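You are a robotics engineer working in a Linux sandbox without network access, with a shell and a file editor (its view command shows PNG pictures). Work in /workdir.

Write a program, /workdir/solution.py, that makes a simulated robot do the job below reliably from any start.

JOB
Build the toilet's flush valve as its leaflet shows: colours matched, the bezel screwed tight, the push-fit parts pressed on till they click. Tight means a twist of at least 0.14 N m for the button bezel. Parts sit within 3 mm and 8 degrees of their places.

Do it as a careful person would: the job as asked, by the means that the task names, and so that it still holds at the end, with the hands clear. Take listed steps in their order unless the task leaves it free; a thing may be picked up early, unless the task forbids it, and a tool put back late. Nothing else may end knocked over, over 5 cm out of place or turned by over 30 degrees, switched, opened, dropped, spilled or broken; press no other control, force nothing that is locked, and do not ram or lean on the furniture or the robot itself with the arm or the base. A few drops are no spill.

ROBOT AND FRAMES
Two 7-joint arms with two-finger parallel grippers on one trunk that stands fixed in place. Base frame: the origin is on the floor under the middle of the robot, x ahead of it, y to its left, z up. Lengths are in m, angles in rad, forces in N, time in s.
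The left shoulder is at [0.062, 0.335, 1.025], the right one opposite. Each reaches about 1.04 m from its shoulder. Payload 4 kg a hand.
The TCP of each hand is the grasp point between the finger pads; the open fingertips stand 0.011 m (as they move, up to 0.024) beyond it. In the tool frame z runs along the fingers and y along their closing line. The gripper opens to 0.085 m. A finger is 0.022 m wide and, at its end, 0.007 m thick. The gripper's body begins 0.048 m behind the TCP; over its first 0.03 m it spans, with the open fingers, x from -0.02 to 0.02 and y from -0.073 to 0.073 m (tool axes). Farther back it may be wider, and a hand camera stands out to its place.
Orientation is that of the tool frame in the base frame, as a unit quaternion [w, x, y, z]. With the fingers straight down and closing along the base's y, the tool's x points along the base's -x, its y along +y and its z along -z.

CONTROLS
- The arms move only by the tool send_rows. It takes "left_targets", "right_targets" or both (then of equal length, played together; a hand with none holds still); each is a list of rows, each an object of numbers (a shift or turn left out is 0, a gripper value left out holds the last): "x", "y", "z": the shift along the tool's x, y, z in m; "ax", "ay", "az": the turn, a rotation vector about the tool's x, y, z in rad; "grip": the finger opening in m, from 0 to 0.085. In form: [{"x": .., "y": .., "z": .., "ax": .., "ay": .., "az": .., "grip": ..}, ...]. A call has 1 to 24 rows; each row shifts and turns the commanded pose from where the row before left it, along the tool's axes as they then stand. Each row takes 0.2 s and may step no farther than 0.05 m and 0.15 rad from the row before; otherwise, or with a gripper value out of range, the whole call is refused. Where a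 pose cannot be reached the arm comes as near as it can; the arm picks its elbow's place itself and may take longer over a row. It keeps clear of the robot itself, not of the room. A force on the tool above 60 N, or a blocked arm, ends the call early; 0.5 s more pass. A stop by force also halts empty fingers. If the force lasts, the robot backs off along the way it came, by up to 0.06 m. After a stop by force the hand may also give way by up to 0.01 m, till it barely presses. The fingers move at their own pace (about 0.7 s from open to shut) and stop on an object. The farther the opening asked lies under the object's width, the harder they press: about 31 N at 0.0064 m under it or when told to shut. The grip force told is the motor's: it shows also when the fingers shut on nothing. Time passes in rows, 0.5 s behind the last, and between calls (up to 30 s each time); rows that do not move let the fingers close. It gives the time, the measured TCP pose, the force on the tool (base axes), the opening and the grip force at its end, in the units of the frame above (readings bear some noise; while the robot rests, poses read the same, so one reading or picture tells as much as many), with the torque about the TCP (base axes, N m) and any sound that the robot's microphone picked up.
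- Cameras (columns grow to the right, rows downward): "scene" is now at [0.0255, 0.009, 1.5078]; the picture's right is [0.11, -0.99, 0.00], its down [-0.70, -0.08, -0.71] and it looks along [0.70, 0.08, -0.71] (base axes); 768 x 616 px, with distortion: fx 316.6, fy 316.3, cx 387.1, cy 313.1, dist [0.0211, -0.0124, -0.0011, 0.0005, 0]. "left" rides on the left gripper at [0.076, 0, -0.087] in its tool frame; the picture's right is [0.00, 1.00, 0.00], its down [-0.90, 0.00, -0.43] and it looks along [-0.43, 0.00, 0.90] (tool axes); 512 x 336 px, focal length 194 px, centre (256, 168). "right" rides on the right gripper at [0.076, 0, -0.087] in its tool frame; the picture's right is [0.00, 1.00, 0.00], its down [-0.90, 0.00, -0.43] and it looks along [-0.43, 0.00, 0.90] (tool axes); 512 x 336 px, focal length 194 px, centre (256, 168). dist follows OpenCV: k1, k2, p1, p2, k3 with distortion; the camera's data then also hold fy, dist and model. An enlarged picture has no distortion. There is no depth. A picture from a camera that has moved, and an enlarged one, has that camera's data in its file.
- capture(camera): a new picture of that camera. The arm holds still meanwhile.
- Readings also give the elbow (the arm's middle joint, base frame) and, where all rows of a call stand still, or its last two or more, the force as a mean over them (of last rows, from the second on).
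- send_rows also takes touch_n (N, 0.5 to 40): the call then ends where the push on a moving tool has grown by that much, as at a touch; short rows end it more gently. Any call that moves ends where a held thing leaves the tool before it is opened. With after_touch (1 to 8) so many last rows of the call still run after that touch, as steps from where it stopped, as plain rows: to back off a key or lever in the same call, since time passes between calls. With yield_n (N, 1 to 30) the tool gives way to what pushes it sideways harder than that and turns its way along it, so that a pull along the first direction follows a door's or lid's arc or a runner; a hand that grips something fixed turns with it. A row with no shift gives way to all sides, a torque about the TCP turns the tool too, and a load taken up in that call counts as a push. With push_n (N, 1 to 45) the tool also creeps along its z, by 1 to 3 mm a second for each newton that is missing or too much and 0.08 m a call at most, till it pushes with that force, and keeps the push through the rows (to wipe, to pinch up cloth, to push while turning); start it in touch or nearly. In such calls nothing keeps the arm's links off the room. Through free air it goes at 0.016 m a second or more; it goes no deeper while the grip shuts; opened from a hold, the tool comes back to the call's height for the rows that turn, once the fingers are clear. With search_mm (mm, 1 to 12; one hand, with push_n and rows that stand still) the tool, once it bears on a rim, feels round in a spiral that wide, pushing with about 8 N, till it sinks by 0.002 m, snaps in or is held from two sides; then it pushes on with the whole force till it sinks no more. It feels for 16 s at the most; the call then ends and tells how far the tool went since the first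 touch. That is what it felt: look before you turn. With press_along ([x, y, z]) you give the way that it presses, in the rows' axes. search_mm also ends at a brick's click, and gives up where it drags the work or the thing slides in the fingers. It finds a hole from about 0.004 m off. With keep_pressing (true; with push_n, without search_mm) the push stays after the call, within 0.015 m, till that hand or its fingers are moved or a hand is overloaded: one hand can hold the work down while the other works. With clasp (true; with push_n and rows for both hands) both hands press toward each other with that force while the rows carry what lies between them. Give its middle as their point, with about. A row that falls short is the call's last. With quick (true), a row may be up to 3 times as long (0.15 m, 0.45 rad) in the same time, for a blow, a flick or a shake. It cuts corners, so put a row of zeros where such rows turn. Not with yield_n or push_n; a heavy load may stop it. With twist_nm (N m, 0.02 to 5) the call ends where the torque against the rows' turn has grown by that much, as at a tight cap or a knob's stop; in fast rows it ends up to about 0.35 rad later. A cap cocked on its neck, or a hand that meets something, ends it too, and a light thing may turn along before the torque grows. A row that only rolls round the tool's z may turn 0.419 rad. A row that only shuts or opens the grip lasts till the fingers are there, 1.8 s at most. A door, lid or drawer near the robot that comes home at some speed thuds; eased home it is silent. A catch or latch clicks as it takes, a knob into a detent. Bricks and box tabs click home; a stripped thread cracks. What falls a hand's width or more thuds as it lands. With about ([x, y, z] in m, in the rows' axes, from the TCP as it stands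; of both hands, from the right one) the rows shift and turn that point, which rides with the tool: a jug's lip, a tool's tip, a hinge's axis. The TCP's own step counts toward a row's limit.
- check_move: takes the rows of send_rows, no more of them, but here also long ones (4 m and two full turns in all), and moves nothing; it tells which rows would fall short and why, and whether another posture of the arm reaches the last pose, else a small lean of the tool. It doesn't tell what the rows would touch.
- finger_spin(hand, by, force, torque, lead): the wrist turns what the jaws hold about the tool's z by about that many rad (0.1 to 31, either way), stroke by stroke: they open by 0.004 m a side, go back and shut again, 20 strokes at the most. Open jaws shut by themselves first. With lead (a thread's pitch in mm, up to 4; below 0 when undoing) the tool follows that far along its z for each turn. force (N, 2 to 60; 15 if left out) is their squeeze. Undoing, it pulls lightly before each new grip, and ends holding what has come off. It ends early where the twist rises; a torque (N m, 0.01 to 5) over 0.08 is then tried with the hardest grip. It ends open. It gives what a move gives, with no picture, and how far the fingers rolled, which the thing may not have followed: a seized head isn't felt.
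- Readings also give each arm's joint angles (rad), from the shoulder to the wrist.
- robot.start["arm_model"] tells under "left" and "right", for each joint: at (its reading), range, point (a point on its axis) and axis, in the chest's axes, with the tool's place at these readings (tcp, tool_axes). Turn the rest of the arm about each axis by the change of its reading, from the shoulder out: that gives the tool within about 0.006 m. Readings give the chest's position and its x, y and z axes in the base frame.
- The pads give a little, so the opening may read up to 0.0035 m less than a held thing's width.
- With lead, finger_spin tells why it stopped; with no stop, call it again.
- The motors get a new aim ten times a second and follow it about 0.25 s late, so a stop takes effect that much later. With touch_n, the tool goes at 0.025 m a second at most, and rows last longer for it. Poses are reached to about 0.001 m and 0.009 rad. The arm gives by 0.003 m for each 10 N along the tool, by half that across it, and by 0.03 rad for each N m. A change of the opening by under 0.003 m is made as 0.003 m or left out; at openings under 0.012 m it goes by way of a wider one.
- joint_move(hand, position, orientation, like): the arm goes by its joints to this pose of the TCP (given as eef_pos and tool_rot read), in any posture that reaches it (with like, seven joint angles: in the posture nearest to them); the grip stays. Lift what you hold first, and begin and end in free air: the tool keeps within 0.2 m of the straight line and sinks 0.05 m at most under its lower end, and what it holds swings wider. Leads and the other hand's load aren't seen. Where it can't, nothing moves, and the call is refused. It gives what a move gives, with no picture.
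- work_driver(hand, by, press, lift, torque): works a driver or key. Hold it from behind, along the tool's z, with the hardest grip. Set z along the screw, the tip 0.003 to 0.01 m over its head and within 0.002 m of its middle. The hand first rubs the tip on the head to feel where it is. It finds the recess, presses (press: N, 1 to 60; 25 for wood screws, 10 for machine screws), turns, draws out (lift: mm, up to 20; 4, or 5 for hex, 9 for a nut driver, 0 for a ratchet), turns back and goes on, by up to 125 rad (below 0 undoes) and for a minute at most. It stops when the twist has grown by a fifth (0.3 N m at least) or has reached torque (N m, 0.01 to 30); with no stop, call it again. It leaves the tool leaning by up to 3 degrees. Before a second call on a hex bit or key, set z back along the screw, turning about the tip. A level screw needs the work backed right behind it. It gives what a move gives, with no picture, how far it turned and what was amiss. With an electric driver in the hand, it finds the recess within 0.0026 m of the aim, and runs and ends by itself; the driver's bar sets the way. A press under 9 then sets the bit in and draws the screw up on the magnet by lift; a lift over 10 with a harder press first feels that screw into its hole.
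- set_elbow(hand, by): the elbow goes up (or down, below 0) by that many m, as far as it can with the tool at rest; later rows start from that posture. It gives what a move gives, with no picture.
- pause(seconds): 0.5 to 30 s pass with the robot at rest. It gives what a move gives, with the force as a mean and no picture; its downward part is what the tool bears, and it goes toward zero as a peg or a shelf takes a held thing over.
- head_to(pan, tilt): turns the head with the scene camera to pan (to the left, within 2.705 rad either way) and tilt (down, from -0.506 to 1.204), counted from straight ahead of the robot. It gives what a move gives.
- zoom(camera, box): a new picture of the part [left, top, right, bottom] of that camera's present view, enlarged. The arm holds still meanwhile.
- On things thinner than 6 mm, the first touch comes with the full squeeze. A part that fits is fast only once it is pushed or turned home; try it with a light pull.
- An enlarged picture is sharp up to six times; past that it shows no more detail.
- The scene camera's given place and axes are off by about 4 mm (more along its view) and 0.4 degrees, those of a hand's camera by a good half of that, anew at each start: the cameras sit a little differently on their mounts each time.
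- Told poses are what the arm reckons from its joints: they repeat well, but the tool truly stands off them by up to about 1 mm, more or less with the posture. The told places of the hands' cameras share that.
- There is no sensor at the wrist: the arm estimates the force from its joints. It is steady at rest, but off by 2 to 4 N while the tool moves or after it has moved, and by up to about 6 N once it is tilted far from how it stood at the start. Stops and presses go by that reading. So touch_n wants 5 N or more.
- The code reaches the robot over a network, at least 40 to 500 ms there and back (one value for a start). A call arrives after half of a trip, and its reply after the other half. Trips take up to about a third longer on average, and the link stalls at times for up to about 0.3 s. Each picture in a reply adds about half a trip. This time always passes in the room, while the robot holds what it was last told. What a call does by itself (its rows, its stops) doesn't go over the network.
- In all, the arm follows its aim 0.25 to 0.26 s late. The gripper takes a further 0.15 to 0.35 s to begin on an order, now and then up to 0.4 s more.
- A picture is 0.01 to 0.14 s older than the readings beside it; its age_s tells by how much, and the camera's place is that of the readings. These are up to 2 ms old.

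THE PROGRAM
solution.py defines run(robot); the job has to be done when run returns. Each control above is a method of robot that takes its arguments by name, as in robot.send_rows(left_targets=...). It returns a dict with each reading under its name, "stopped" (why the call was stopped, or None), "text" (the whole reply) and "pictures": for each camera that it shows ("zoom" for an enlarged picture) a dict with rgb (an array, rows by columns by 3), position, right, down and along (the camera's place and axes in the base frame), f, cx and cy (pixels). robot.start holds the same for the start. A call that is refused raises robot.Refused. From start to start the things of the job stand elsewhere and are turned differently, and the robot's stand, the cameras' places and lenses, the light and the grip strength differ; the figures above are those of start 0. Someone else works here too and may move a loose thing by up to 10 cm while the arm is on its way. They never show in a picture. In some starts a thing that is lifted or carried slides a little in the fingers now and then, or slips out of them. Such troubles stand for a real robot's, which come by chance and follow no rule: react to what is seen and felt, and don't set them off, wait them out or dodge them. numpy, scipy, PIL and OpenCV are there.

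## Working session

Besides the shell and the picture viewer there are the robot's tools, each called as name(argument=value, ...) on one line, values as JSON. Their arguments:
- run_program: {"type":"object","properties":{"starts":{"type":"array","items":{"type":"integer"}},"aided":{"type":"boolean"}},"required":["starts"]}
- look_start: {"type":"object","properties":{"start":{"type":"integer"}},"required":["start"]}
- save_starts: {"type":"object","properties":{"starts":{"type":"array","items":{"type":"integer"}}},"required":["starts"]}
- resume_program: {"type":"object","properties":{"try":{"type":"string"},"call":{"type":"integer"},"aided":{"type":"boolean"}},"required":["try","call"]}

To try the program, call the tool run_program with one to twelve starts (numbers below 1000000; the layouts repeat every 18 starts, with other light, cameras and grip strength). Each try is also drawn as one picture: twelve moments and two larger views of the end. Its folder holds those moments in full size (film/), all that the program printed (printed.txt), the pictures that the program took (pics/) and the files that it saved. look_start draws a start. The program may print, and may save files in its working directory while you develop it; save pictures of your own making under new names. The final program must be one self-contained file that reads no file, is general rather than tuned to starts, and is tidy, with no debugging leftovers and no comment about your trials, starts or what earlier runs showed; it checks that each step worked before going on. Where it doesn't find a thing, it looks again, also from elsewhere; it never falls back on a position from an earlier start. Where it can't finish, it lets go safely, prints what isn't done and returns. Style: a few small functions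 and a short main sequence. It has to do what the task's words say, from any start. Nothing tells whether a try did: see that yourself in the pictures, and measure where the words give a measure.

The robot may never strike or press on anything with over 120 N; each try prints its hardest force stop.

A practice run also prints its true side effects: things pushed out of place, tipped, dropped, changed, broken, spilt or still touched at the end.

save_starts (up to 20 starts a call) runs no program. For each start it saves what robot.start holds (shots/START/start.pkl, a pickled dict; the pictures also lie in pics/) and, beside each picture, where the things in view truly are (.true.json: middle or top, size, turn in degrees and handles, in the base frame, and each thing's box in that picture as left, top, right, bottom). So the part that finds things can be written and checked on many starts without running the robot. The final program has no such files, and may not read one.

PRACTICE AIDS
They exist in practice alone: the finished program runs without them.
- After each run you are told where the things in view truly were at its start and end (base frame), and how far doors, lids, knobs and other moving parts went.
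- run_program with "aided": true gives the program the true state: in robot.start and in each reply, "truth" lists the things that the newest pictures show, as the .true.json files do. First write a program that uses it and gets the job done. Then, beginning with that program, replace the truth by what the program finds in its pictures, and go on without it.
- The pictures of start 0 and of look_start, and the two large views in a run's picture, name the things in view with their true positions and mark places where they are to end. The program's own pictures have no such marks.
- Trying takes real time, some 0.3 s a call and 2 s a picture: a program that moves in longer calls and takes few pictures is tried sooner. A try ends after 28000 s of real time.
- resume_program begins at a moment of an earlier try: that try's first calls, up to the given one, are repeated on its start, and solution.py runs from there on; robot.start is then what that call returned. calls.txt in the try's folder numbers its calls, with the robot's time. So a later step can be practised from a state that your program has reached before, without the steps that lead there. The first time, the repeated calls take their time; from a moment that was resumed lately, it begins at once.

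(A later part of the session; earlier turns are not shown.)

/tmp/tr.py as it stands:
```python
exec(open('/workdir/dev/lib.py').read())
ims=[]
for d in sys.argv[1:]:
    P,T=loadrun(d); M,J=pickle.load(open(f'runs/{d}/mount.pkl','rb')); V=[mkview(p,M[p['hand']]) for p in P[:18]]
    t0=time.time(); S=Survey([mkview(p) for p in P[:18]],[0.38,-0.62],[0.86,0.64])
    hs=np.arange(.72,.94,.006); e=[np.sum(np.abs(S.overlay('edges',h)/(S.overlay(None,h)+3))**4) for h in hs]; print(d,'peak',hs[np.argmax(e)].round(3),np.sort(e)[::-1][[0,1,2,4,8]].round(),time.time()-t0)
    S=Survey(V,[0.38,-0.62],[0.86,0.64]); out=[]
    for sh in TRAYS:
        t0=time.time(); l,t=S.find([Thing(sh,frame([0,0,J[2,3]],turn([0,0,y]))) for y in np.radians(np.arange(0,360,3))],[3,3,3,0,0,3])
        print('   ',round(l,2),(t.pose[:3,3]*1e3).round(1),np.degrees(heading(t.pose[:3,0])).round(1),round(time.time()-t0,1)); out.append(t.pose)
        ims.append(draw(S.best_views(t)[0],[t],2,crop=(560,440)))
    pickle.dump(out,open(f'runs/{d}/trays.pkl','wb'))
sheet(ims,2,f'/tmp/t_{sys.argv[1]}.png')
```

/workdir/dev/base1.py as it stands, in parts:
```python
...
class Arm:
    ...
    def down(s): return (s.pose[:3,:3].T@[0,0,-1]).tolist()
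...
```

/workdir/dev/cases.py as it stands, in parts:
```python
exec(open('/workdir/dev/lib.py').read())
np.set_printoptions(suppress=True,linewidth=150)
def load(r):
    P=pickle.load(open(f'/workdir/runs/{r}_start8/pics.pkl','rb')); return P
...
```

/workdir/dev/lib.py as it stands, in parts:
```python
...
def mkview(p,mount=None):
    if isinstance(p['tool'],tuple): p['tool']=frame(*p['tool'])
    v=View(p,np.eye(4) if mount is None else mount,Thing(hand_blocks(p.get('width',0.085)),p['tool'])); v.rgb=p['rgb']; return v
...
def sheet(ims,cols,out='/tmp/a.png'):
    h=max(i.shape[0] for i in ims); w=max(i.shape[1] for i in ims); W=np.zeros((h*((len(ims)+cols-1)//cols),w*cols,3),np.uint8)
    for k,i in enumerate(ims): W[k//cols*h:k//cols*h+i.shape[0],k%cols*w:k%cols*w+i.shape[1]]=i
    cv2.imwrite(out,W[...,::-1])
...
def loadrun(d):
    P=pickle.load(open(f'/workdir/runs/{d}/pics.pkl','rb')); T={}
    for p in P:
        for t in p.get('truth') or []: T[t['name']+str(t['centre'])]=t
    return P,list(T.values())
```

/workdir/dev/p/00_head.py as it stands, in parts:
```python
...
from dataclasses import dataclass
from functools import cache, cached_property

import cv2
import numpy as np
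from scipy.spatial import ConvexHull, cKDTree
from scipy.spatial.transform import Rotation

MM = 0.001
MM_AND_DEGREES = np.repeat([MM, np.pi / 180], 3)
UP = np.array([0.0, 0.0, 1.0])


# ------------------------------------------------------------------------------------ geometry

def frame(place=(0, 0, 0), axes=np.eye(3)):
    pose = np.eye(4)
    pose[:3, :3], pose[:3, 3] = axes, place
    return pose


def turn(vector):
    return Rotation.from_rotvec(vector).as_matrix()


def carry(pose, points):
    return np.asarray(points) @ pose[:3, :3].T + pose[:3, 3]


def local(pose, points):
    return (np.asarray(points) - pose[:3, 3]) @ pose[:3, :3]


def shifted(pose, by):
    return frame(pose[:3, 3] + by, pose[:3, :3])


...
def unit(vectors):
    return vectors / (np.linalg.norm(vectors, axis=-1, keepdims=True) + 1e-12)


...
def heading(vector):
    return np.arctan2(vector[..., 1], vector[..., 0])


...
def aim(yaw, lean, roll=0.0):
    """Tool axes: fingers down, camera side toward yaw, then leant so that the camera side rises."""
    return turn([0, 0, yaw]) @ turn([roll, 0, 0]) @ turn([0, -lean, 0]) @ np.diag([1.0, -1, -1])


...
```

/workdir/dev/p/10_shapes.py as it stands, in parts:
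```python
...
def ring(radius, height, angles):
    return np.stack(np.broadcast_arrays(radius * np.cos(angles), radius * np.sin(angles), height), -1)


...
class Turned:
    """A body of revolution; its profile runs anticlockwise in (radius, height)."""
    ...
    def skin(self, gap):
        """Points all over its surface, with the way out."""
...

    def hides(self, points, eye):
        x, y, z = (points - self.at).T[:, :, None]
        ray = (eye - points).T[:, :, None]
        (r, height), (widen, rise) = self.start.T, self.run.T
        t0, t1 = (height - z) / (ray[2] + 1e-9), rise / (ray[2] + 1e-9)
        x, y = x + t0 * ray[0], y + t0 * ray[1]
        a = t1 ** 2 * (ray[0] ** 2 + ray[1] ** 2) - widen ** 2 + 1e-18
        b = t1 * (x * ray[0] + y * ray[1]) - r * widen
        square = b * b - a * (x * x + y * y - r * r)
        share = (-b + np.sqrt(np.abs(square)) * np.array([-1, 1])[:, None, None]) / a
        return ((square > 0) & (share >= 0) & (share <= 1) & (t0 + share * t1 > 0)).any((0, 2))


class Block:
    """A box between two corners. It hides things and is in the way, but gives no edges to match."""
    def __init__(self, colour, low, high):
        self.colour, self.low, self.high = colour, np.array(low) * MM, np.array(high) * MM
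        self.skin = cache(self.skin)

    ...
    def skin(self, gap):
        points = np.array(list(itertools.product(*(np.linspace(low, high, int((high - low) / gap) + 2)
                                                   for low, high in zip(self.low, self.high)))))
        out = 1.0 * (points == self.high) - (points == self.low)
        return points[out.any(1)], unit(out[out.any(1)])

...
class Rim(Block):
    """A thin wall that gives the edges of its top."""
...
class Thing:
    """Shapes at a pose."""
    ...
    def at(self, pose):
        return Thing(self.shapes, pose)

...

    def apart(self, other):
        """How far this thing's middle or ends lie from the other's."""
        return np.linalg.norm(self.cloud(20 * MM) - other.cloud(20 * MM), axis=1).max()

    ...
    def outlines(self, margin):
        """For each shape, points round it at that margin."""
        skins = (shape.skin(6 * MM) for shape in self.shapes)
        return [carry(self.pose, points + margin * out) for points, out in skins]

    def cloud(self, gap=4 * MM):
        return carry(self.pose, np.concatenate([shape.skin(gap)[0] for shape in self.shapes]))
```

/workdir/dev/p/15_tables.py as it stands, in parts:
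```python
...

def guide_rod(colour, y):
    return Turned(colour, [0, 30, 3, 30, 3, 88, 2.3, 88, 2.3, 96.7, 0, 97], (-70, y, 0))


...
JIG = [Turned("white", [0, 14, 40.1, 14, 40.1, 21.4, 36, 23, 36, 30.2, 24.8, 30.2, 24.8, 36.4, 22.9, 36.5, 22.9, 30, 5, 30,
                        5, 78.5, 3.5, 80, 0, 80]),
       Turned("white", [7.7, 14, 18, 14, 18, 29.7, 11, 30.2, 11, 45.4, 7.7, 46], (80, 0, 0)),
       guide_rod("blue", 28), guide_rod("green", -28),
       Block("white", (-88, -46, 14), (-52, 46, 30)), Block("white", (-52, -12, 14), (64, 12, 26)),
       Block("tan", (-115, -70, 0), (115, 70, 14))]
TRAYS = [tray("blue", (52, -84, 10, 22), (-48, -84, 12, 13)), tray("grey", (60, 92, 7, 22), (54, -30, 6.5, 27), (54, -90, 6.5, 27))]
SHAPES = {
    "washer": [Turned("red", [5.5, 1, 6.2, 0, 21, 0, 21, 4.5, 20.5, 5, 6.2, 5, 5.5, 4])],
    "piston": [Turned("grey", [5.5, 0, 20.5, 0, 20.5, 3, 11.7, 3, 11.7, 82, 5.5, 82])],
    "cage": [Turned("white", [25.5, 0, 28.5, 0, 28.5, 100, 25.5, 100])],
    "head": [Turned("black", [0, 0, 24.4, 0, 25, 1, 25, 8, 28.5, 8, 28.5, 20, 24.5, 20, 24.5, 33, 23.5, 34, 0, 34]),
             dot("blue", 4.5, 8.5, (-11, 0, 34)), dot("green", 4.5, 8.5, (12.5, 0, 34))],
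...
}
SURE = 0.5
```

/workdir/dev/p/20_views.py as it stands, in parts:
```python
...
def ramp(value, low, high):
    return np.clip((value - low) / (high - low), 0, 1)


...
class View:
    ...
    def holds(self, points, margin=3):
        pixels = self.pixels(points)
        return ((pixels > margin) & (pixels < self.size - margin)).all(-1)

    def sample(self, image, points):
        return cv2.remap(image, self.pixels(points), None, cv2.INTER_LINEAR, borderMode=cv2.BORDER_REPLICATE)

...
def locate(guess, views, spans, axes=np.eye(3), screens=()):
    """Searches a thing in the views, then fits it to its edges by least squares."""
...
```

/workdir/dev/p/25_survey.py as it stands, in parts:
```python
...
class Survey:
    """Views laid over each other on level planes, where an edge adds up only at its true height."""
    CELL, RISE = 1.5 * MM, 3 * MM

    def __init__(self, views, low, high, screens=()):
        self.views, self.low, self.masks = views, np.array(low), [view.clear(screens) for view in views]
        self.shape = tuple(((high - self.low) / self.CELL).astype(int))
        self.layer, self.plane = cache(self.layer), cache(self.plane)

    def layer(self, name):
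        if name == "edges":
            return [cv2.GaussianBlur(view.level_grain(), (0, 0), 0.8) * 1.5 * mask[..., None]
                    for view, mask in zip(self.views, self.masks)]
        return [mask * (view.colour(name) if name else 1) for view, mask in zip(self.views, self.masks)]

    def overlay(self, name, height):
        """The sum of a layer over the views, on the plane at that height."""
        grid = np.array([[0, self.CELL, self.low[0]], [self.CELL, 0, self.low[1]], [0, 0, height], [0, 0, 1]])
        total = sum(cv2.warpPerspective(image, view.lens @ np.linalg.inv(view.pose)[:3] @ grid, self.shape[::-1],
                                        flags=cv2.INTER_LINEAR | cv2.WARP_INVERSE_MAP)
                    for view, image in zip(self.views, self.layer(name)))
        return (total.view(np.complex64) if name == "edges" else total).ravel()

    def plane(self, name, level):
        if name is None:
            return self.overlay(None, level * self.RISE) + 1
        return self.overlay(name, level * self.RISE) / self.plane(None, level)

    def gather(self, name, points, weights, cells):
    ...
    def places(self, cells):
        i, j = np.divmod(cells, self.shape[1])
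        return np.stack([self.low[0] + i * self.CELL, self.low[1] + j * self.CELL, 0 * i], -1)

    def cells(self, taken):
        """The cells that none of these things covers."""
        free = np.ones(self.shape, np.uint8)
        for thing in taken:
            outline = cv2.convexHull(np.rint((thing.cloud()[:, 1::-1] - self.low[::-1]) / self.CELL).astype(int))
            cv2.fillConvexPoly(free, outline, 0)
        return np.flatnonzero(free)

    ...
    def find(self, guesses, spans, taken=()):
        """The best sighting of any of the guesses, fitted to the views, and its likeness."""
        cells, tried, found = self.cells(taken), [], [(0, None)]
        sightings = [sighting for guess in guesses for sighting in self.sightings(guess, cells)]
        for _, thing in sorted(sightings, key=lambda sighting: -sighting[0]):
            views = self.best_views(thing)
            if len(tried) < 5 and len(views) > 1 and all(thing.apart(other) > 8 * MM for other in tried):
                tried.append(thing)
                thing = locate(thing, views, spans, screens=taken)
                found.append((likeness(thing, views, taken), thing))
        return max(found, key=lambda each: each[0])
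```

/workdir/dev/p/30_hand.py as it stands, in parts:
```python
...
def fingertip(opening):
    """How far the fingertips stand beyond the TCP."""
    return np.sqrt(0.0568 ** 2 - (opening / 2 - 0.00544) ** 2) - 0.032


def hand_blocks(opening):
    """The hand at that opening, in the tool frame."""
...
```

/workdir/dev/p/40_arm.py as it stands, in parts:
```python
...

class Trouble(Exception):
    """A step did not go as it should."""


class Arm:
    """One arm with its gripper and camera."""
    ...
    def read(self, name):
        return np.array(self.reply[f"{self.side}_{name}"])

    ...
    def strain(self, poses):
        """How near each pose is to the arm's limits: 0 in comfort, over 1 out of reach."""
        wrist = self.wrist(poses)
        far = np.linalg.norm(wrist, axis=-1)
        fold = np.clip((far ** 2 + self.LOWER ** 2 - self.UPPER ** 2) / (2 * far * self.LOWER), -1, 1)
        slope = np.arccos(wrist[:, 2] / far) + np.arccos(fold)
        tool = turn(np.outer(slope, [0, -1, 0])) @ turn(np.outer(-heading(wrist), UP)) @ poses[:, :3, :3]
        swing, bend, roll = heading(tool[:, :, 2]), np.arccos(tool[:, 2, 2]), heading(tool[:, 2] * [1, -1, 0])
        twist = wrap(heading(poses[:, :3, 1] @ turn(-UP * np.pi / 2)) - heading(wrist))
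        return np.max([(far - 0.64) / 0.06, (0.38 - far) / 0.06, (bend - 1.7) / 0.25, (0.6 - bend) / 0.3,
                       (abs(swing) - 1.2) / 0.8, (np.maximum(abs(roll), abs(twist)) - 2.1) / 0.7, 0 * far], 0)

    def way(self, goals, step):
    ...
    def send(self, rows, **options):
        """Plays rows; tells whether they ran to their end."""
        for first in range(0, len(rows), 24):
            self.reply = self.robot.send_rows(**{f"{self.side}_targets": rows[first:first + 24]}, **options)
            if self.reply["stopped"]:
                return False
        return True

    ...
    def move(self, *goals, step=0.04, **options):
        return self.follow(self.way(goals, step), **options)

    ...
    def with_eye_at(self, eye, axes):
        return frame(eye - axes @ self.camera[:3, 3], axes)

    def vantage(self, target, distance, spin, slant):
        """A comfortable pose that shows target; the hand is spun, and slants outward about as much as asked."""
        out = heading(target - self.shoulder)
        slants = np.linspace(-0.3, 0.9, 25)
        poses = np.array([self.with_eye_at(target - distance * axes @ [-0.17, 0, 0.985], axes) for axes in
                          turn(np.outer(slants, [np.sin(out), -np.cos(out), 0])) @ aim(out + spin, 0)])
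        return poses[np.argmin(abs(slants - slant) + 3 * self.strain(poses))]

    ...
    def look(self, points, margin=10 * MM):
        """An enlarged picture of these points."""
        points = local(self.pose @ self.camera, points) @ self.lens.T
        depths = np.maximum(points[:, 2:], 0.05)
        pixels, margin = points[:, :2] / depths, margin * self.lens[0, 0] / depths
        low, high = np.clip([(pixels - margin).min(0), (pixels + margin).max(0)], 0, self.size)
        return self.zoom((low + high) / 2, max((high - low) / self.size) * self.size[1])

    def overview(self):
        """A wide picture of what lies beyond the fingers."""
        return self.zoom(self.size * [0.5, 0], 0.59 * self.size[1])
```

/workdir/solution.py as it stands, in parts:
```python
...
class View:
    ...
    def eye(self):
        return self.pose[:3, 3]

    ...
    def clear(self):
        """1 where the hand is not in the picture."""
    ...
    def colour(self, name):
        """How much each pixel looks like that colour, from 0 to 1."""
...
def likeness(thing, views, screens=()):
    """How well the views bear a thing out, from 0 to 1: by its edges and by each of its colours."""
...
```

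```bash
cd /workdir; python3 - <<'E'
p='dev/p/15_tables.py'; s=open(p).read()
s=s.replace('''def guide_rod(colour, y):''','''def tray(colour, *pegs):
    """A tray with pegs, each as (x, y, radius, top)."""
    return [Block(colour, (-96, -126, 0), (96, 126, 4)),
            *(Rim(None, (x, -130, 0), (x + 3.5, 130, 13)) for x in (-100, 96.5)),
            *(Rim(None, (-100, y, 0), (100, y + 3.5, 13)) for y in (-130, 126.5)),
            *(Turned(None, [0, 4, r, 4, r, top, 0, top], (x, y, 0)) for x, y, r, top in pegs)]


def guide_rod(colour, y):''')
open(p,'w').write(s)
E
export OMP_NUM_THREADS=1; python3 /tmp/tr.py 023_start0 023_start6 023_start9 > /tmp/o1 & python3 /tmp/tr.py 023_start5 023_start10 023_start14 023_start16; wait; cat /tmp/o1
```

```text
023_start5 peak 0.828 [3186. 3032. 2898. 2341. 1504.] 3.965711832046509
    0.45 [561.9 267.7 829. ] -3.6 5.3
    0.45 [ 562.6 -385.5  831.6] 0.2 7.3
023_start10 peak 0.828 [2701. 2626. 2360. 1877. 1325.] 3.8543953895568848
    0.31 [670.8 393.6 827.7] 8.0 5.3
    0.68 [ 664.1 -241.5  830.6] 0.0 7.8
023_start14 peak 0.834 [2287. 2210. 2059. 1697. 1036.] 3.6468217372894287
    0.37 [657.7 246.7 829.2] -5.6 5.1
    0.63 [ 662.9 -390.9  831.6] 0.1 7.7
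023_start16 peak 0.834 [2481. 2367. 2298. 1946. 1244.] 2.242626905441284
    0.4 [559.4 238.4 828.6] 1.4 4.8
    0.38 [ 556.  -408.5  830.6] -8.5 6.7
023_start0 peak 0.84 [3135. 3102. 2742. 2177. 1440.] 4.052576303482056
    0.36 [651.8 446.7 828.5] -1.7 5.4
    0.65 [ 662.8 -190.7  829.7] 0.1 8.1
023_start6 peak 0.834 [2890. 2798. 2560. 2157. 1420.] 3.882256031036377
    0.49 [684.9 466.  824.4] 0.1 5.3
    0.6 [ 664.1 -191.9  828.2] 0.0 7.8
023_start9 peak 0.828 [2838. 2763. 2446. 2022. 1281.] 3.651292324066162
    0.43 [624.1 362.4 825.7] -179.4 4.7
    0.64 [ 613.3 -290.9  828.5] -0.0 7.6
```

View /tmp/t_023_start0.png

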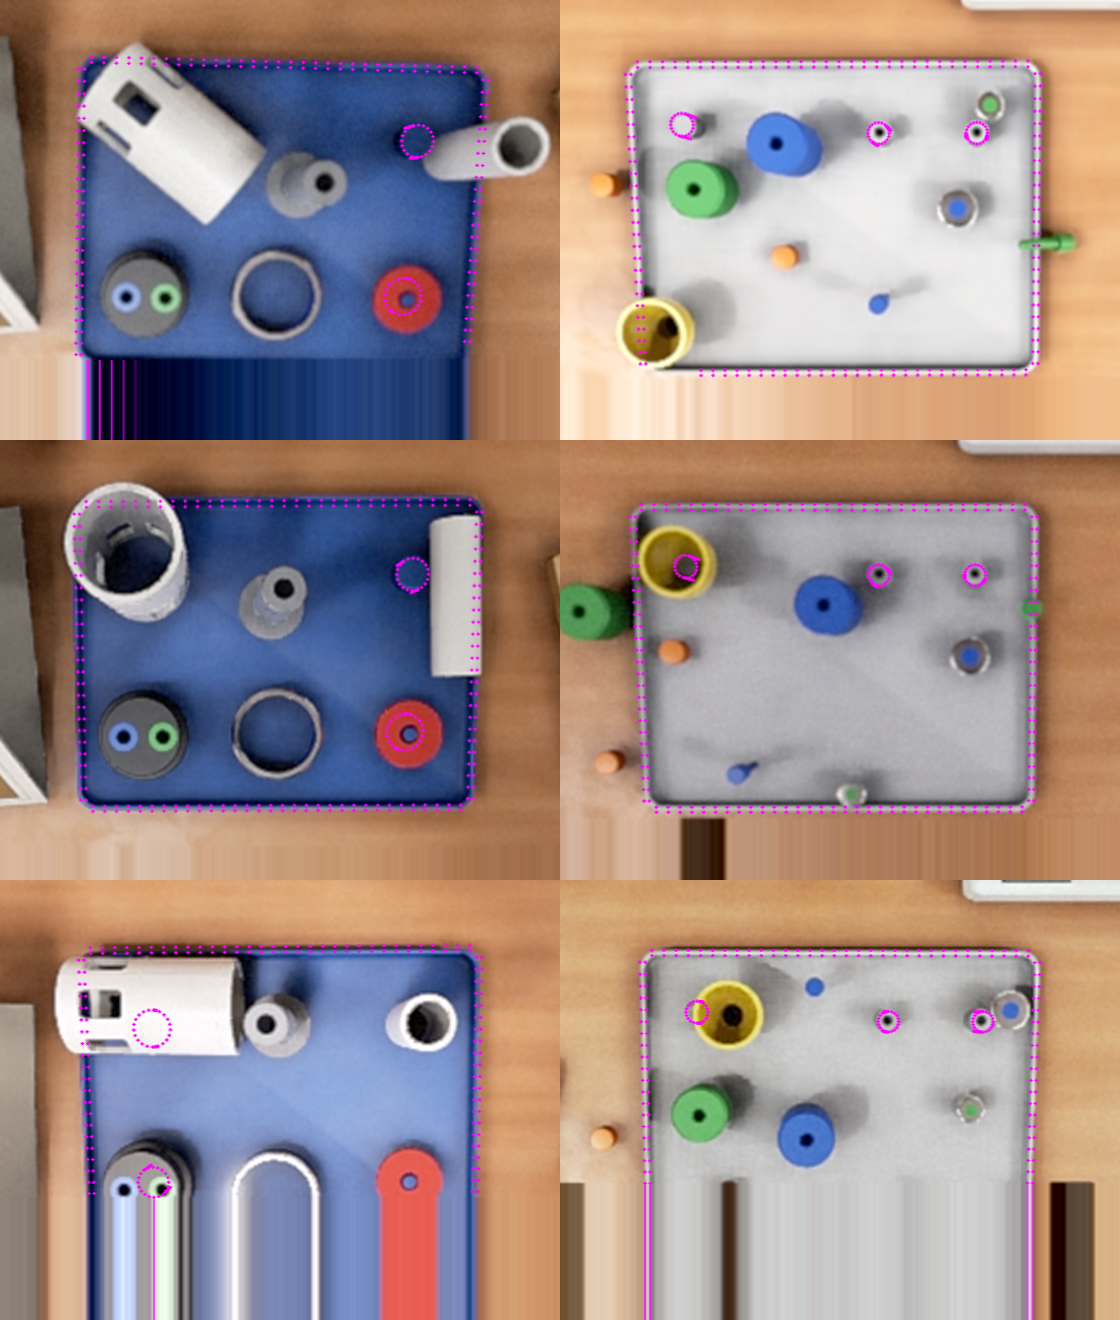

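```bash
cd /workdir; cat > /tmp/fp.py <<'E'
exec(open('/workdir/dev/lib.py').read())
ims=[]
for d in sys.argv[1:]:
    P,T=loadrun(d); M,J=pickle.load(open(f'runs/{d}/mount.pkl','rb')); V=[mkview(p,M[p['hand']]) for p in P[:18]]
    known=[Thing(JIG,J)]+[Thing(SHAPES[k],p) for k,p in pickle.load(open(f'runs/{d}/found.pkl','rb'))]
    known+=[Thing(s,frame([*p[:2,3],J[2,3]],p[:3,:3])) for s,p in zip(TRAYS,pickle.load(open(f'runs/{d}/trays.pkl','rb')))]
    S=Survey(V,[0.38,-0.66],[0.88,0.68],known); t0=time.time()
    rim=np.concatenate([p for t in known for p in t.outlines(15*MM)]); rim[:,2]=J[2,3]
    L=[]
    for v,m in zip(V,S.masks):
        tint=unit(v.image); pts=rim[v.holds(rim)][None,::5]; ok=v.sample(m,pts)[0]>.5
        ref=np.median(v.sample(tint,pts)[0][ok],0)
        L.append(m*ramp(np.linalg.norm(tint-ref,axis=2),.06,.12).astype(np.float32))
    old=S.layer; S.layer=lambda n:L if n=='odd' else old(n)
    share=(S.overlay('odd',J[2,3])/(S.overlay(None,J[2,3])+.4)).reshape(S.shape)[::-1,::-1]; print(time.time()-t0)
    im=np.repeat((share*200).astype(np.uint8)[...,None],3,2); im[share>.65]=(255,80,80)
    for t in known:
        for q in t.cloud(3*MM): cv2.circle(im,(int((.68-q[1])/S.CELL),int((.88-q[0])/S.CELL)),1,(0,90,160),-1)
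    ims.append(im)
sheet(ims,2)
E
OMP_NUM_THREADS=1 python3 /tmp/fp.py 023_start0 023_start5 023_start6 023_start9 023_start14 023_start16
```

```text
0.18317914009094238
0.1597609519958496
0.16736221313476562
0.16855907440185547
0.1659104824066162
0.16066932678222656
```

View /tmp/a.png

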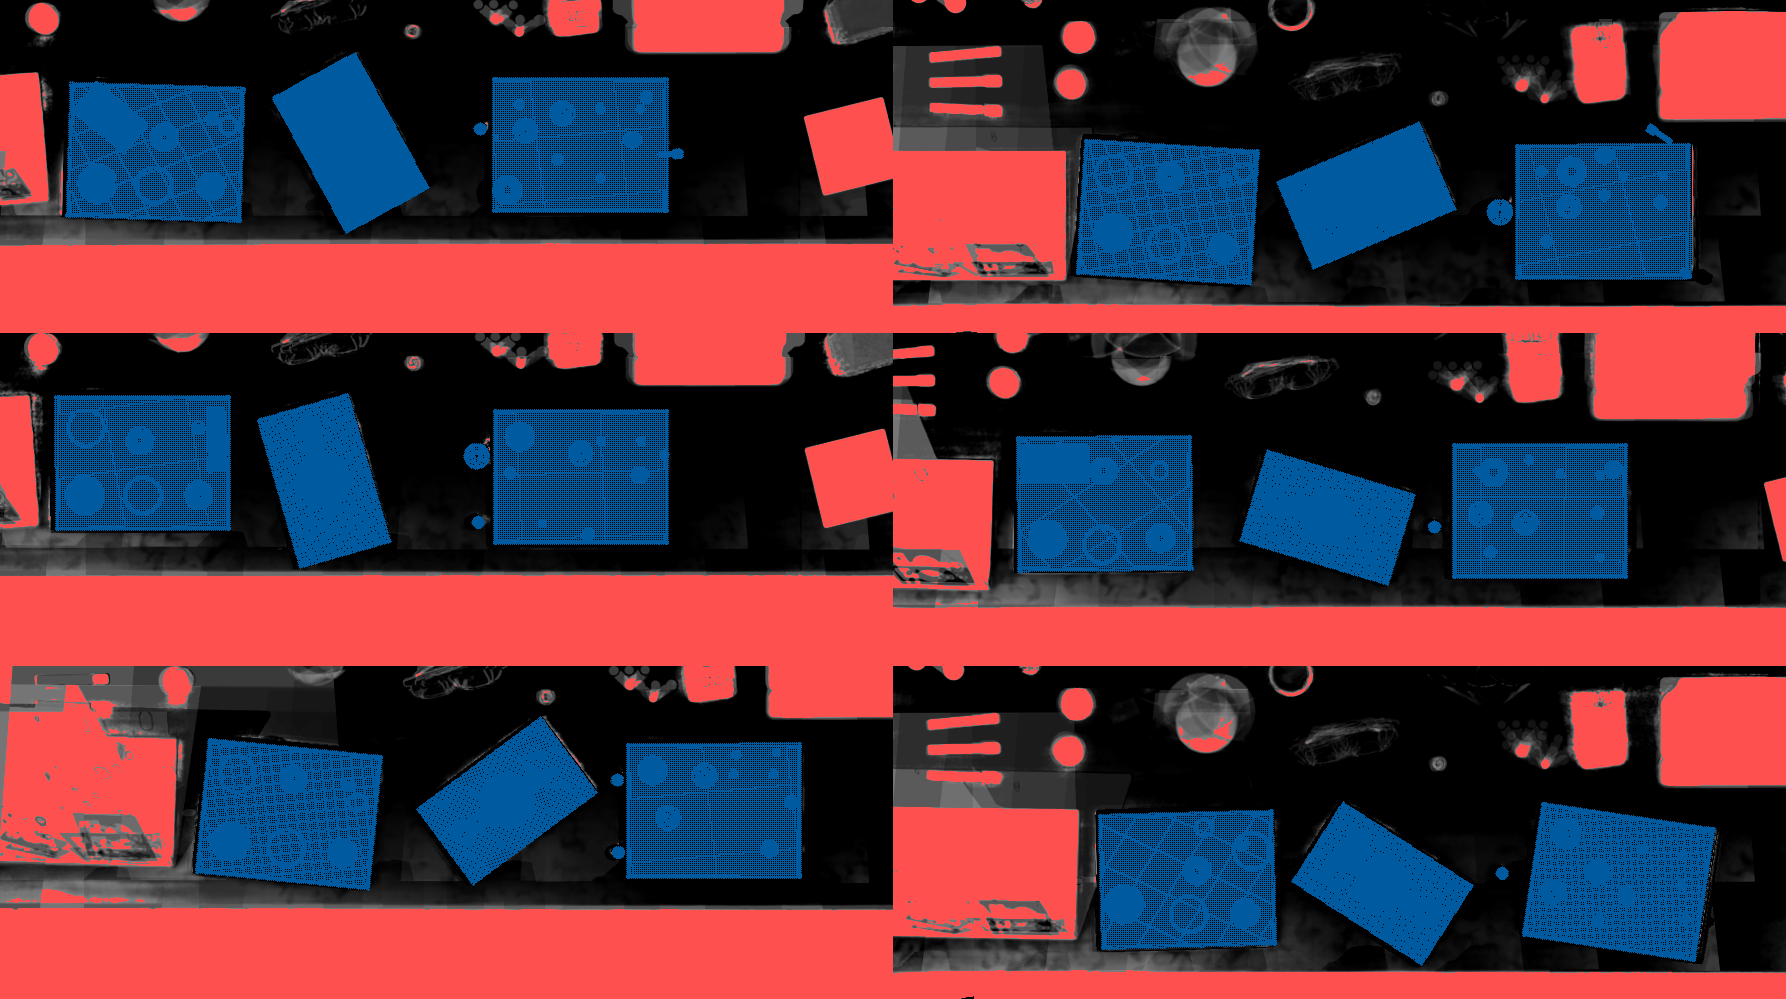

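```bash
cd /workdir; cat > /tmp/cw.py <<'E'
exec(open('/workdir/dev/lib.py').read())
P6,T6=pickle.load(open('runs/006_start8/pics.pkl','rb')); M=pickle.load(open('/workdir/dev/m8.pkl','rb')); M.setdefault('right',np.eye(4))
t=T6['valve cage']; pose=frame([*t['centre'][:2],t['foot_top_z'][0]])
P9=pickle.load(open('runs/009_start8/pics.pkl','rb'))
ims=[]
for pose,p in [(pose,P6[17]),(pose,P6[18]),(P9[7]['part'],P9[7])]:
    v=mkview(p,M[p['hand']]); th=locate(Thing(SHAPES['cage'],pose),[v],[5,5,2,1,1,0])
    a=heading(local(th.pose,v.eye))+np.linspace(-1.5,1.5,340); z=np.arange(105,-5,-.25)*MM
    G=carry(th.pose,ring(28.5*MM,z[:,None],a[None])); im=(255*np.clip(v.sample(v.image,G),0,1)**2).astype(np.uint8)
    for k in range(0,101,10): cv2.line(im,(0,(105-k)*4),(12,(105-k)*4),(255,0,0)); 
    ims.append(im)
sheet(ims,3)
E
OMP_NUM_THREADS=1 python3 /tmp/cw.py
```

```text
(no output)
```

View /tmp/a.png

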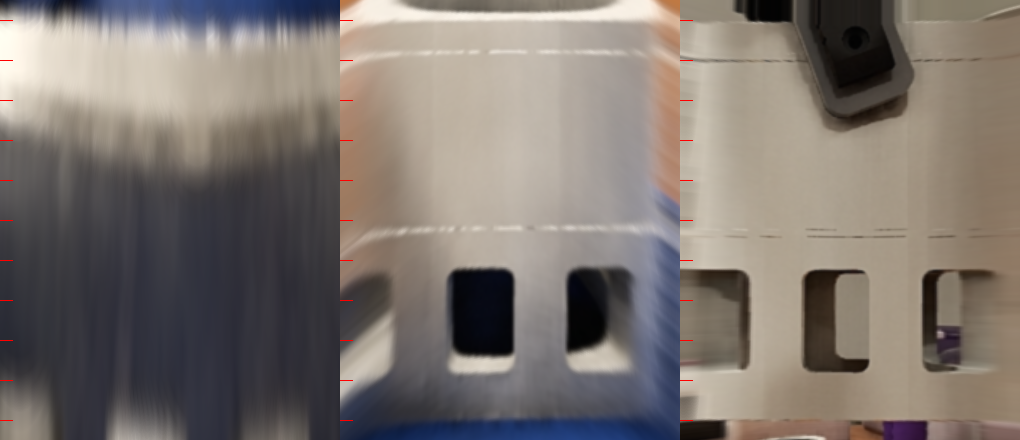

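```bash
cd /workdir; python3 - <<'E'
p='dev/p/15_tables.py'; s=open(p).read()
s=s.replace('''    "cage": [Turned("white", [25.5, 0, 28.5, 0, 28.5, 100, 25.5, 100])],''','''    "cage": [Turned("white", [25.5, 0, 28.5, 0, 28.5, 100, 25.5, 100]),
             *(Turned(None, [28, -0.3, 28.5, 0, 28, 0.3], (0, 0, window_edge)) for window_edge in (12, 37.5))],''')
s=s.replace("0, 13))","0, 13.5))").replace("130, 13))","130, 13.5))").replace("3.5, 13))","3.5, 13.5))")
s=s.replace('''TRAYS = [tray("blue", (52, -84, 10, 22), (-48, -84, 12, 13)), tray("grey", (60, 92, 7, 22), (54, -30, 6.5, 27), (54, -90, 6.5, 27))]
''','''TRAYS = [tray("blue", (50, -85, 10.5, 24), (-50, -85, 12, 13)),
         tray("grey", (60, 90, 7.5, 22), (55, -30, 6.5, 28), (55, -90, 6.5, 28))]
''')
s=s.replace('''SURE = 0.5
''','''GRIPS = {  # bands to hold a part by, the best first: bottom, top, width
    "washer": [(0, 5, 42)], "piston": [(30, 82, 23.4)], "cage": [(40, 100, 57)], "head": [(8, 20, 57)],
    "bezel": [(0, 18, 57)], "blue rod": [(28, 39, 12), (12, 28, 5.6)], "green rod": [(28, 39, 12), (12, 28, 5.6)],
    "large button": [(0, 19, 25)], "small button": [(0, 19, 18)], "blue float": [(2, 42, 36)],
    "green float": [(2, 28, 36)], "stop": [(0, 12, 16)], "tube": [(0, 95, 28)], "funnel": [(25, 36, 42)],
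}
EITHER_WAY_UP = {"washer", "blue float", "green float", "tube"}


@dataclass(frozen=True)
class Step:
    """A step of the leaflet (mm, N). The part meets what it goes onto at mouth over its seat."""
    part: str
    onto: str
    seat: tuple
    mouth: float
    slides: float = 0    # from this far over its seat it slides home by itself
    click: float = 0     # the most that a push fit is pressed with
    fingers: float = 0   # how far apart the fingers press on its top


STEPS = [Step("washer", "jig", (0, 0, 30), 50, slides=20),
         Step("piston", "jig", (0, 0, 35), 45, slides=10),
         Step("cage", "jig", (0, 0, 30), 6.5, click=40, fingers=46),
         Step("head", "cage", (0, 0, 92), 8, click=36),
         Step("bezel", "head", (0, 0, 26), 8),
         Step("blue rod", "head", (-11, 0, 6), 28, slides=20),
         Step("green rod", "head", (12.5, 0, 6), 28, slides=20),
         Step("large button", "blue rod", (0, 0, 28), 12, click=18),
         Step("small button", "green rod", (0, 0, 28), 12, click=18),
         Step("blue float", "jig", (-70, 28, 30), 67, slides=50),
         Step("green float", "jig", (-70, -28, 30), 67, slides=50),
         Step("stop", "jig", (-70, 28, 88), 9, click=25),
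         Step("stop", "jig", (-70, -28, 88), 9, click=25),
         Step("tube", "jig", (80, 0, 30), 16, click=32, fingers=20),
         Step("funnel", "tube", (0, 0, 85), 10, click=28, fingers=33)]
''')
open(p,'w').write(s)

p='dev/p/10_shapes.py'; s=open(p).read()
s=s.replace('''        points = np.array(list(itertools.product(*(np.linspace(low, high, int((high - low) / gap) + 2)
                                                   for low, high in zip(self.low, self.high)))))
''','''        ticks = (np.linspace(low, high, int((high - low) / gap) + 2) for low, high in zip(self.low, self.high))
        points = np.reshape(np.meshgrid(*ticks), (3, -1)).T
''')
s=s.replace('''    def hides(self, points, eye):
        ray = eye - points + 1e-12''','''    def holds(self, points):
        return ((points > self.low) & (points < self.high)).all(-1)

    def hides(self, points, eye):
        ray = eye - points + 1e-12''')
s=s.replace('''    def apart(self, other):''','''    def flipped(self):
        """The same thing, end over end."""
        length = local(self.pose, self.cloud())[:, 2].max()
        return self.at(self.pose @ frame(UP * length, turn([0, np.pi, 0])))

    def apart(self, other):''')
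open(p,'w').write(s)

p='dev/p/25_survey.py'; s=open(p).read()
s=s.replace('''    def overlay(self, name, height):
        """The sum of a layer over the views, on the plane at that height."""''','''    def overlay(self, images, height):
        """The sum of one image for each view, on the plane at that height."""''')
s=s.replace('''                    for view, image in zip(self.views, self.layer(name)))
        return (total.view(np.complex64) if name == "edges" else total).ravel()
''','''                    for view, image in zip(self.views, images))
        return (total.view(np.complex64) if total.ndim == 3 else total).ravel()
''')
s=s.replace('''            return self.overlay(None, level * self.RISE) + 1
        return self.overlay(name, level * self.RISE) / self.plane(None, level)
''','''            return self.overlay(self.masks, level * self.RISE) + 1
        return self.overlay(self.layer(name), level * self.RISE) / self.plane(None, level)

    def counter(self):
        """Roughly the counter's height: a little under the plane on which the most edges add up."""
        levels = np.arange(0.7 // self.RISE, 0.96 // self.RISE, 2)
        sharpness = np.array([np.sum(np.abs(self.plane("edges", level)) ** 4) for level in levels])
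        return np.average(levels, weights=(sharpness / sharpness.max()) ** 8) * self.RISE - 6 * MM

    def foreign(self, samples):
        """Points on the counter that lack its colour, which is taken from these samples of it."""
        odd = []
        for view, mask in zip(self.views, self.masks):
            tint, seen = unit(view.image), samples[view.holds(samples)][None]
            usual = np.median(view.sample(tint, seen)[0], 0) if seen.size else tint
            odd.append(mask * ramp(np.linalg.norm(tint - usual, axis=2), 0.06, 0.12))
        share = self.overlay(odd, samples[0, 2]) / (self.overlay(self.masks, samples[0, 2]) + 0.4)
        solid = cv2.morphologyEx(np.uint8(share > 0.65).reshape(self.shape), cv2.MORPH_OPEN, np.ones((5, 5)))
        return self.places(np.flatnonzero(solid))
''')
s=s.replace("[mask * (view.colour(name) if name else 1) for view","[mask * view.colour(name) for view")
s=s.replace('''    def __init__(self, views, low, high, screens=()):
        self.views, self.low, self.masks = views, np.array(low), [view.clear(screens) for view in views]
        self.shape = tuple(((high - self.low) / self.CELL).astype(int))
''','''    def __init__(self, views, screens=()):
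        self.views, self.masks = views, [view.clear(screens) for view in views]
''')
s=s.replace("    CELL, RISE = 1.5 * MM, 3 * MM\n","    CELL, RISE, LOW, SHAPE = 1.5 * MM, 3 * MM, np.array([0.36, -0.66]), (350, 890)\n")
s=s.replace("self.low","self.LOW").replace("self.shape[","self.SHAPE[").replace("self.shape)","self.SHAPE)").replace("self.shape,","self.SHAPE,")
s=s.replace('''        """The cells that none of these things covers."""
        free = np.ones(self.SHAPE, np.uint8)
        for thing in taken:
            outline = cv2.convexHull(np.rint((thing.cloud()[:, 1::-1] - self.LOW[::-1]) / self.CELL).astype(int))
            cv2.fillConvexPoly(free, outline, 0)
''','''        """The cells that no round shape of these things covers."""
        free = np.ones(self.SHAPE, np.uint8)
        for thing in taken:
            for shape, points in zip(thing.shapes, thing.outlines(0)):
                if isinstance(shape, Turned):
                    outline = np.rint((points[:, 1::-1] - self.LOW[::-1]) / self.CELL).astype(int)
                    cv2.fillConvexPoly(free, cv2.convexHull(outline), 0)
''')
open(p,'w').write(s)
E
cat > dev/p/27_find.py <<'E'

    def find_standing(self, shapes, floor, yaws, rise):
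        guesses = [Thing(shapes, frame(UP * floor, turn(UP * yaw))) for yaw in np.radians(yaws)]
        likely, thing = self.find(guesses, [4, 4, rise, 0, 0, 4])
        if likely < 0.05:
            raise Trouble("the jig and the trays are not all to be seen")
        return thing

    def find_part(self, name, floor, taken):
        """Looks for a part upright first, then on its side or upside down. Gives its likeness and the part."""
        headings, spin, best = np.arange(0, 360, 10), 10 * (name == "head"), (0, None)
        upright = [(way, 0, rise) for way in (headings if spin else [0]) for rise in (1, 4, 8, 13, 18)]
        lying = [(way, 90, rise) for way in headings for rise in (2, 8, 15)]
        inverted = [(0, 180, rise) for rise in (1, 4, 8, 15)]
        askew = [(way, lean, 2) for way in headings for lean in (30, 60, 75, 105, 120)]
        for poses, turns, credit in (upright, [0, 0, spin], 1.15), (lying, [9, 9, 9], 1), \
                (inverted, [0, 0, 0], 0.9), (askew, [9, 9, 9], 0.9):
            guesses = [resting(SHAPES[name], turn(UP * np.radians(way)) @ turn([0, np.radians(lean), 0]),
                               floor + rise * MM) for way, lean, rise in poses]
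            likely, part = self.find(guesses, [3, 3, 4, *turns], taken)
            best = max(best, (likely * credit, part), key=first)
            if best[0] > 0.5:
                break
        return best


def resting(shapes, axes, floor):
    thing = Thing(shapes, frame(axes=axes))
    return thing.at(shifted(thing.pose, UP * (floor - thing.cloud().min(0)[2]) - thing.middle * [1, 1, 0]))
E
python3 - <<'E'
p='/workdir/dev/p/25_survey.py'; s=open(p).read()
s=s.replace('''                thing = locate(thing, views, spans, screens=taken)
                found.append((likeness(thing, views, taken), thing))
        return max(found, key=lambda each: each[0])''','''                thing = locate(thing, views, spans, screens=taken)
                for thing in (thing, thing.flipped())[:1 + (abs(thing.pose[2, 2]) < 0.6)]:
                    found.append((likeness(thing, views, taken), thing))
        return max(found, key=first)''')
open(p,'w').write(s)
p='/workdir/dev/p/00_head.py'; s=open(p).read()
s=s.replace('''UP = np.array([0.0, 0.0, 1.0])
''','''UP = np.array([0.0, 0.0, 1.0])
first = itemgetter(0)


class Trouble(Exception):
    """A step did not go as it should."""
''').replace("import cache, cached_property\n","import cache, cached_property\nfrom operator import itemgetter\n").replace("from scipy.spatial import ConvexHull, cKDTree\n","")
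open(p,'w').write(s)
p='/workdir/dev/p/40_arm.py'; s=open(p).read()
s=s.replace('''class Trouble(Exception):
    """A step did not go as it should."""


''','').replace("for first in range(0, len(rows), 24)","for start in range(0, len(rows), 24)").replace("rows[first:first + 24]","rows[start:start + 24]")
open(p,'w').write(s)
E
cat >> dev/p/30_hand.py <<'E'


def hand_cloud(width, opening):
    """Points on the hand, all the way from that opening till it grips that width."""
    pads = [block.skin(4 * MM)[0] for block in hand_blocks(width)[0:14:7]]
    rest = [block.skin(5 * MM if block.high[2] > -0.02 else 11 * MM) for block in hand_blocks(opening)]
    grown = [points + out * 3 * MM * (points[:, 2:] < -0.025) for points, out in rest]
    return np.concatenate(pads + grown).astype(np.float32)


@dataclass
class Grasp:
    """The tool's pose in a part's frame, the width that it grips and how poor a hold that is."""
    tool: np.ndarray
    width: float
    flaw: float


@cache
def grasps(name):
    """All sound ways to hold a part, with the closing line across its axis."""
    body, found = Thing(SHAPES[name], frame()).cloud(2 * MM), []
    for rank, (bottom, top, width) in enumerate(GRIPS[name]):
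        tip, blocks = fingertip(width * MM), hand_blocks((width + 1) * MM)
        band = np.outer(np.arange(bottom + 0.25, top, 0.5) * MM, UP)
        for lean in np.arange(-2.4, 2.41, 0.15):
            corner = -7 * np.clip(np.sin(lean) / 0.55, -1, 1)
            heights = np.linspace(bottom - 2, top - 3, 8) if abs(lean) < 1.6 else np.linspace(bottom + 3, top + 2, 8)
            for (x, back), height in itertools.product([(corner, 4), (0, 9)], heights):
                tool = frame(UP * height * MM - aim(0, lean) @ [x * MM, 0, tip - back * MM], aim(0, lean))
                x, _, z = local(tool, band).T
                held = 0.5 * np.sum((abs(x) < 10 * MM) & (z < tip - MM) & (z > tip - 30 * MM))
                inside = local(tool, body)
                inside = np.concatenate([inside, inside[inside[:, 2] < -0.01] - 5 * MM * UP])
                if held >= 4 and not any(block.holds(inside).any() for block in blocks):
                    found.append(Grasp(tool, width * MM, 3 * rank + 5 * max(0, 1 - held / min(top - bottom, 16)) ** 2))
    return found
E
cat > dev/p/50_terrain.py <<'E'


# ------------------------------------------------------------------------------------ planning

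class Terrain:
    """How high things stand at each spot, and how near each spot is to things of unknown height."""
    LOW, SHAPE = np.array([0.15, -0.75], np.float32), (850, 1500)
    MARGINS = np.array([[1, 2.5, 6, 12], [0.5, 1.5, 2.5, 4]])  # sideways and upward, mm
    WEIGHTS = np.array([10, 1.5, 0.8, 0.5])

    def __init__(self, floor, things, unknown):
        self.floor, points = floor, np.concatenate([thing.cloud(0.9 * MM) for thing in things])
        ground = np.where(unknown > 12, floor + 40 * MM, floor).astype(np.float32)
        np.maximum.at(ground.ravel(), self.cells(points), points[:, 2].astype(np.float32))
        maps = [cv2.dilate(ground, cv2.getStructuringElement(cv2.MORPH_ELLIPSE, (int(2 * sideways + 1),) * 2))
                + np.float32(upward * MM) for sideways, upward in self.MARGINS.T]
        self.ground, self.maps = ground.ravel(), np.stack([*maps, unknown], -1).reshape(-1, 5)

    @classmethod
    def cells(cls, points):
        i, j = (np.clip(((points[..., k] - cls.LOW[k]) / MM).astype(np.int32), 0, cls.SHAPE[k] - 1) for k in (0, 1))
        return i * cls.SHAPE[1] + j

    @classmethod
    def unknown(cls, foreign, known):
        """How deep (mm) each spot lies in the reach of foreign things, or in the parts that were not surveyed."""
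        def distance(mask):
            return cv2.distanceTransform(np.uint8(mask).reshape(cls.SHAPE), cv2.DIST_L2, 3)

        bare, beyond = np.ones((2, np.prod(cls.SHAPE)), np.uint8)
        bare[cls.cells(foreign)] = 0
        spots = np.divmod(cls.cells(np.concatenate([known, known * [0, 1, 1]])), cls.SHAPE[1])
        cv2.fillConvexPoly(beyond.reshape(cls.SHAPE), cv2.convexHull(np.transpose(spots[::-1])), 0)
        beyond[:cls.cells(known).min()] = 0
        return np.maximum(distance(distance(bare) < 13), np.clip(distance(beyond) / 4 - 12, 0, 12))

    def depths(self, poses, cloud):
        """For each pose of a cloud: how far it dips into each margin, and into the unknown."""
        points = cloud @ np.float32(poses[:, :3, :3].transpose(0, 2, 1)) + np.float32(poses[:, None, :3, 3])
        found = self.maps.take(self.cells(points), 0)
        return (found[..., :4] - points[..., 2:]).max(1), (found[..., 4] * (points[..., 2] < self.floor + 0.3)).max(1)

    def crowding(self, poses, cloud):
        """For each pose of a cloud: 0 when well clear of everything, about 2 for a near miss, over 10 for a hit."""
        batches = (self.depths(poses[start:start + 50], cloud) for start in range(0, len(poses), 50))
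        depths, unknown = map(np.concatenate, zip(*batches))
        return ramp(depths, 0, MM) @ self.WEIGHTS + np.maximum(depths[:, 0], 0) / MM + 6 * np.sqrt(unknown / 12)

    def settled(self, thing):
        """The thing at rest on what lies under it, if that is near."""
        cloud = thing.cloud(2 * MM)
        lowest = cloud[cloud[:, 2] < cloud[:, 2].min() + MM]
        drop = np.median(self.ground[self.cells(lowest)]) - cloud[:, 2].min()
        return thing.at(shifted(thing.pose, UP * drop * (-5 * MM < drop < 7 * MM)))


SPINS = np.array([frame(axes=turn(UP * angle)) for angle in np.radians(np.arange(0, 360, 10))])
PLAY = 8 * MM


@dataclass
class Plan:
    """An arm and a grasp, with the tool's pose in the part's frame where it is taken and where it is put."""
    cost: float
    arm: Arm
    grasp: Grasp
    take: np.ndarray
    put: np.ndarray


def efforts(arms, name, pose, terrain, rise):
    """The cost of holding a part at that pose and of lifting it by rise, for each arm, grasp and spin."""
    tools = pose @ SPINS @ np.array([grasp.tool for grasp in grasps(name)])[:, None]
    widths = np.array([[grasp.width] for grasp in grasps(name)])
    raised, slant = tools + np.outer([0, 0, rise, 0], [0, 0, 0, 1]), np.arccos(-tools[..., 2, 2].clip(-1, 1))
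    strain = np.array([np.maximum(arm.strain(tools), arm.strain(raised)) for arm in arms])
    costs = np.where((strain < 1) & (slant < 1.25) & (abs(tools[..., 2, 1]) < 0.12), 4 * strain ** 2 + slant ** 4
                     + 0.5 * slant ** 2, np.inf)
    for width in np.unique(widths):
        chosen = np.isfinite(costs).any(0) & (widths == width)
        if chosen.any():
            costs[:, chosen] += terrain.crowding(tools[chosen], hand_cloud(width, width + PLAY))
    return costs


def best_plan(arms, name, taking, putting):
    """The cheapest grasp for both ends of a carry. Only the head's turn about its axis matters."""
    costs = taking[..., :, None] + putting[..., None, :] + [[[grasp.flaw]] for grasp in grasps(name)]
    costs += np.where(np.eye(len(SPINS)) + (name != "head"), 0, np.inf)
    arm, grasp, take, put = np.unravel_index(costs.argmin(), costs.shape)
    grasp = grasps(name)[grasp]
    return Plan(costs.min(), arms[arm], grasp, SPINS[take] @ grasp.tool, SPINS[put] @ grasp.tool)
E
python3 - <<'E'
p='/workdir/dev/p/40_arm.py'; s=open(p).read()
s=s.replace('''        wrist = self.wrist(poses)
        far =''','''        shape, poses = poses.shape[:-2], poses.reshape(-1, 4, 4)
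        wrist = self.wrist(poses)
        far =''').replace("0 * far], 0)\n","0 * far], 0).reshape(shape)\n").replace("np.arccos(tool[:, 2, 2])","np.arccos(tool[:, 2, 2].clip(-1, 1))")
open(p,'w').write(s)
E
cat > dev/collect3.py <<'E'


def run(robot):
    arms = [Arm(robot, side) for side in ("left", "right")]
    views = []
    for arm in arms:
        arm.move(shifted(arm.pose, UP * (1.17 - arm.pose[2, 3])))
    for arm in arms[::-1]:
        arm.move(arm.with_eye_at([0.44, 0.33 * arm.sign, 1.28], aim(0, 0.5)))
    for arm in arms:
        for k, y in enumerate(np.arange(0.03, 0.52, 0.06)):
            x, lean = [(0.42, 0.45), (0.56, 0.3), (0.67, 0.35)][(k + (arm.sign < 0)) % 3]
            arm.move(arm.with_eye_at([x, y * arm.sign, 1.27], aim(0, lean))); views.append(arm.overview())
        arm.move(arm.with_eye_at([0.36, 0.42 * arm.sign, 1.28], aim(0, 0.5)))
    survey = Survey(views); floor = survey.counter()
    jig = survey.find_standing(JIG, floor, range(0, 360, 3), 6); print(round(floor, 4), jig.pose[:3, 3].round(4))
    for arm in arms:
        for spin, slant in (-1.3, 0.55), (0, 0.9), (1.3, 0.55):
            arm.move(arm.vantage(jig.middle, 0.35, spin, slant)); arm.look(jig.cloud()[jig.cloud()[:, 2] > .85])
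        arm.move(arm.with_eye_at([0.36, 0.42 * arm.sign, 1.28], aim(0, 0.5)))
E
cat dev/p/*.py dev/collect3.py dev/debug.py > solution.py
cat > /tmp/q.py <<'E'
exec(open('/workdir/dev/lib.py').read())
for d in ['023_start0','023_start5']:
    P,T=loadrun(d); t0=time.time(); S=Survey([mkview(p) for p in P[:18]]); f=S.counter(); print(f,S.find_standing(JIG,f,range(0,360,3),6).pose[:3,3],time.time()-t0)
for k in GRIPS: t0=time.time(); print(k,len(grasps(k)),round(time.time()-t0,1),end='; ')
print(len(hand_cloud(.02,.028)))
E
OMP_NUM_THREADS=1 python3 /tmp/q.py
```

```text
0.8316391699276188 [0.66621621 0.15357261 0.83105212] 11.016390800476074
0.82379020684172 [ 0.58704952 -0.0278974   0.82210354] 11.000162124633789
washer 476 0.3; piston 510 0.8; cage 426 2.5; head 506 1.0; bezel 510 0.7; blue rod 542 0.2; green rod 542 0.2; large button 512 0.3; small button 512 0.3; blue float 509 0.6; green float 516 0.5; stop 506 0.2; tube 474 1.2; funnel 506 0.7; 3540
```

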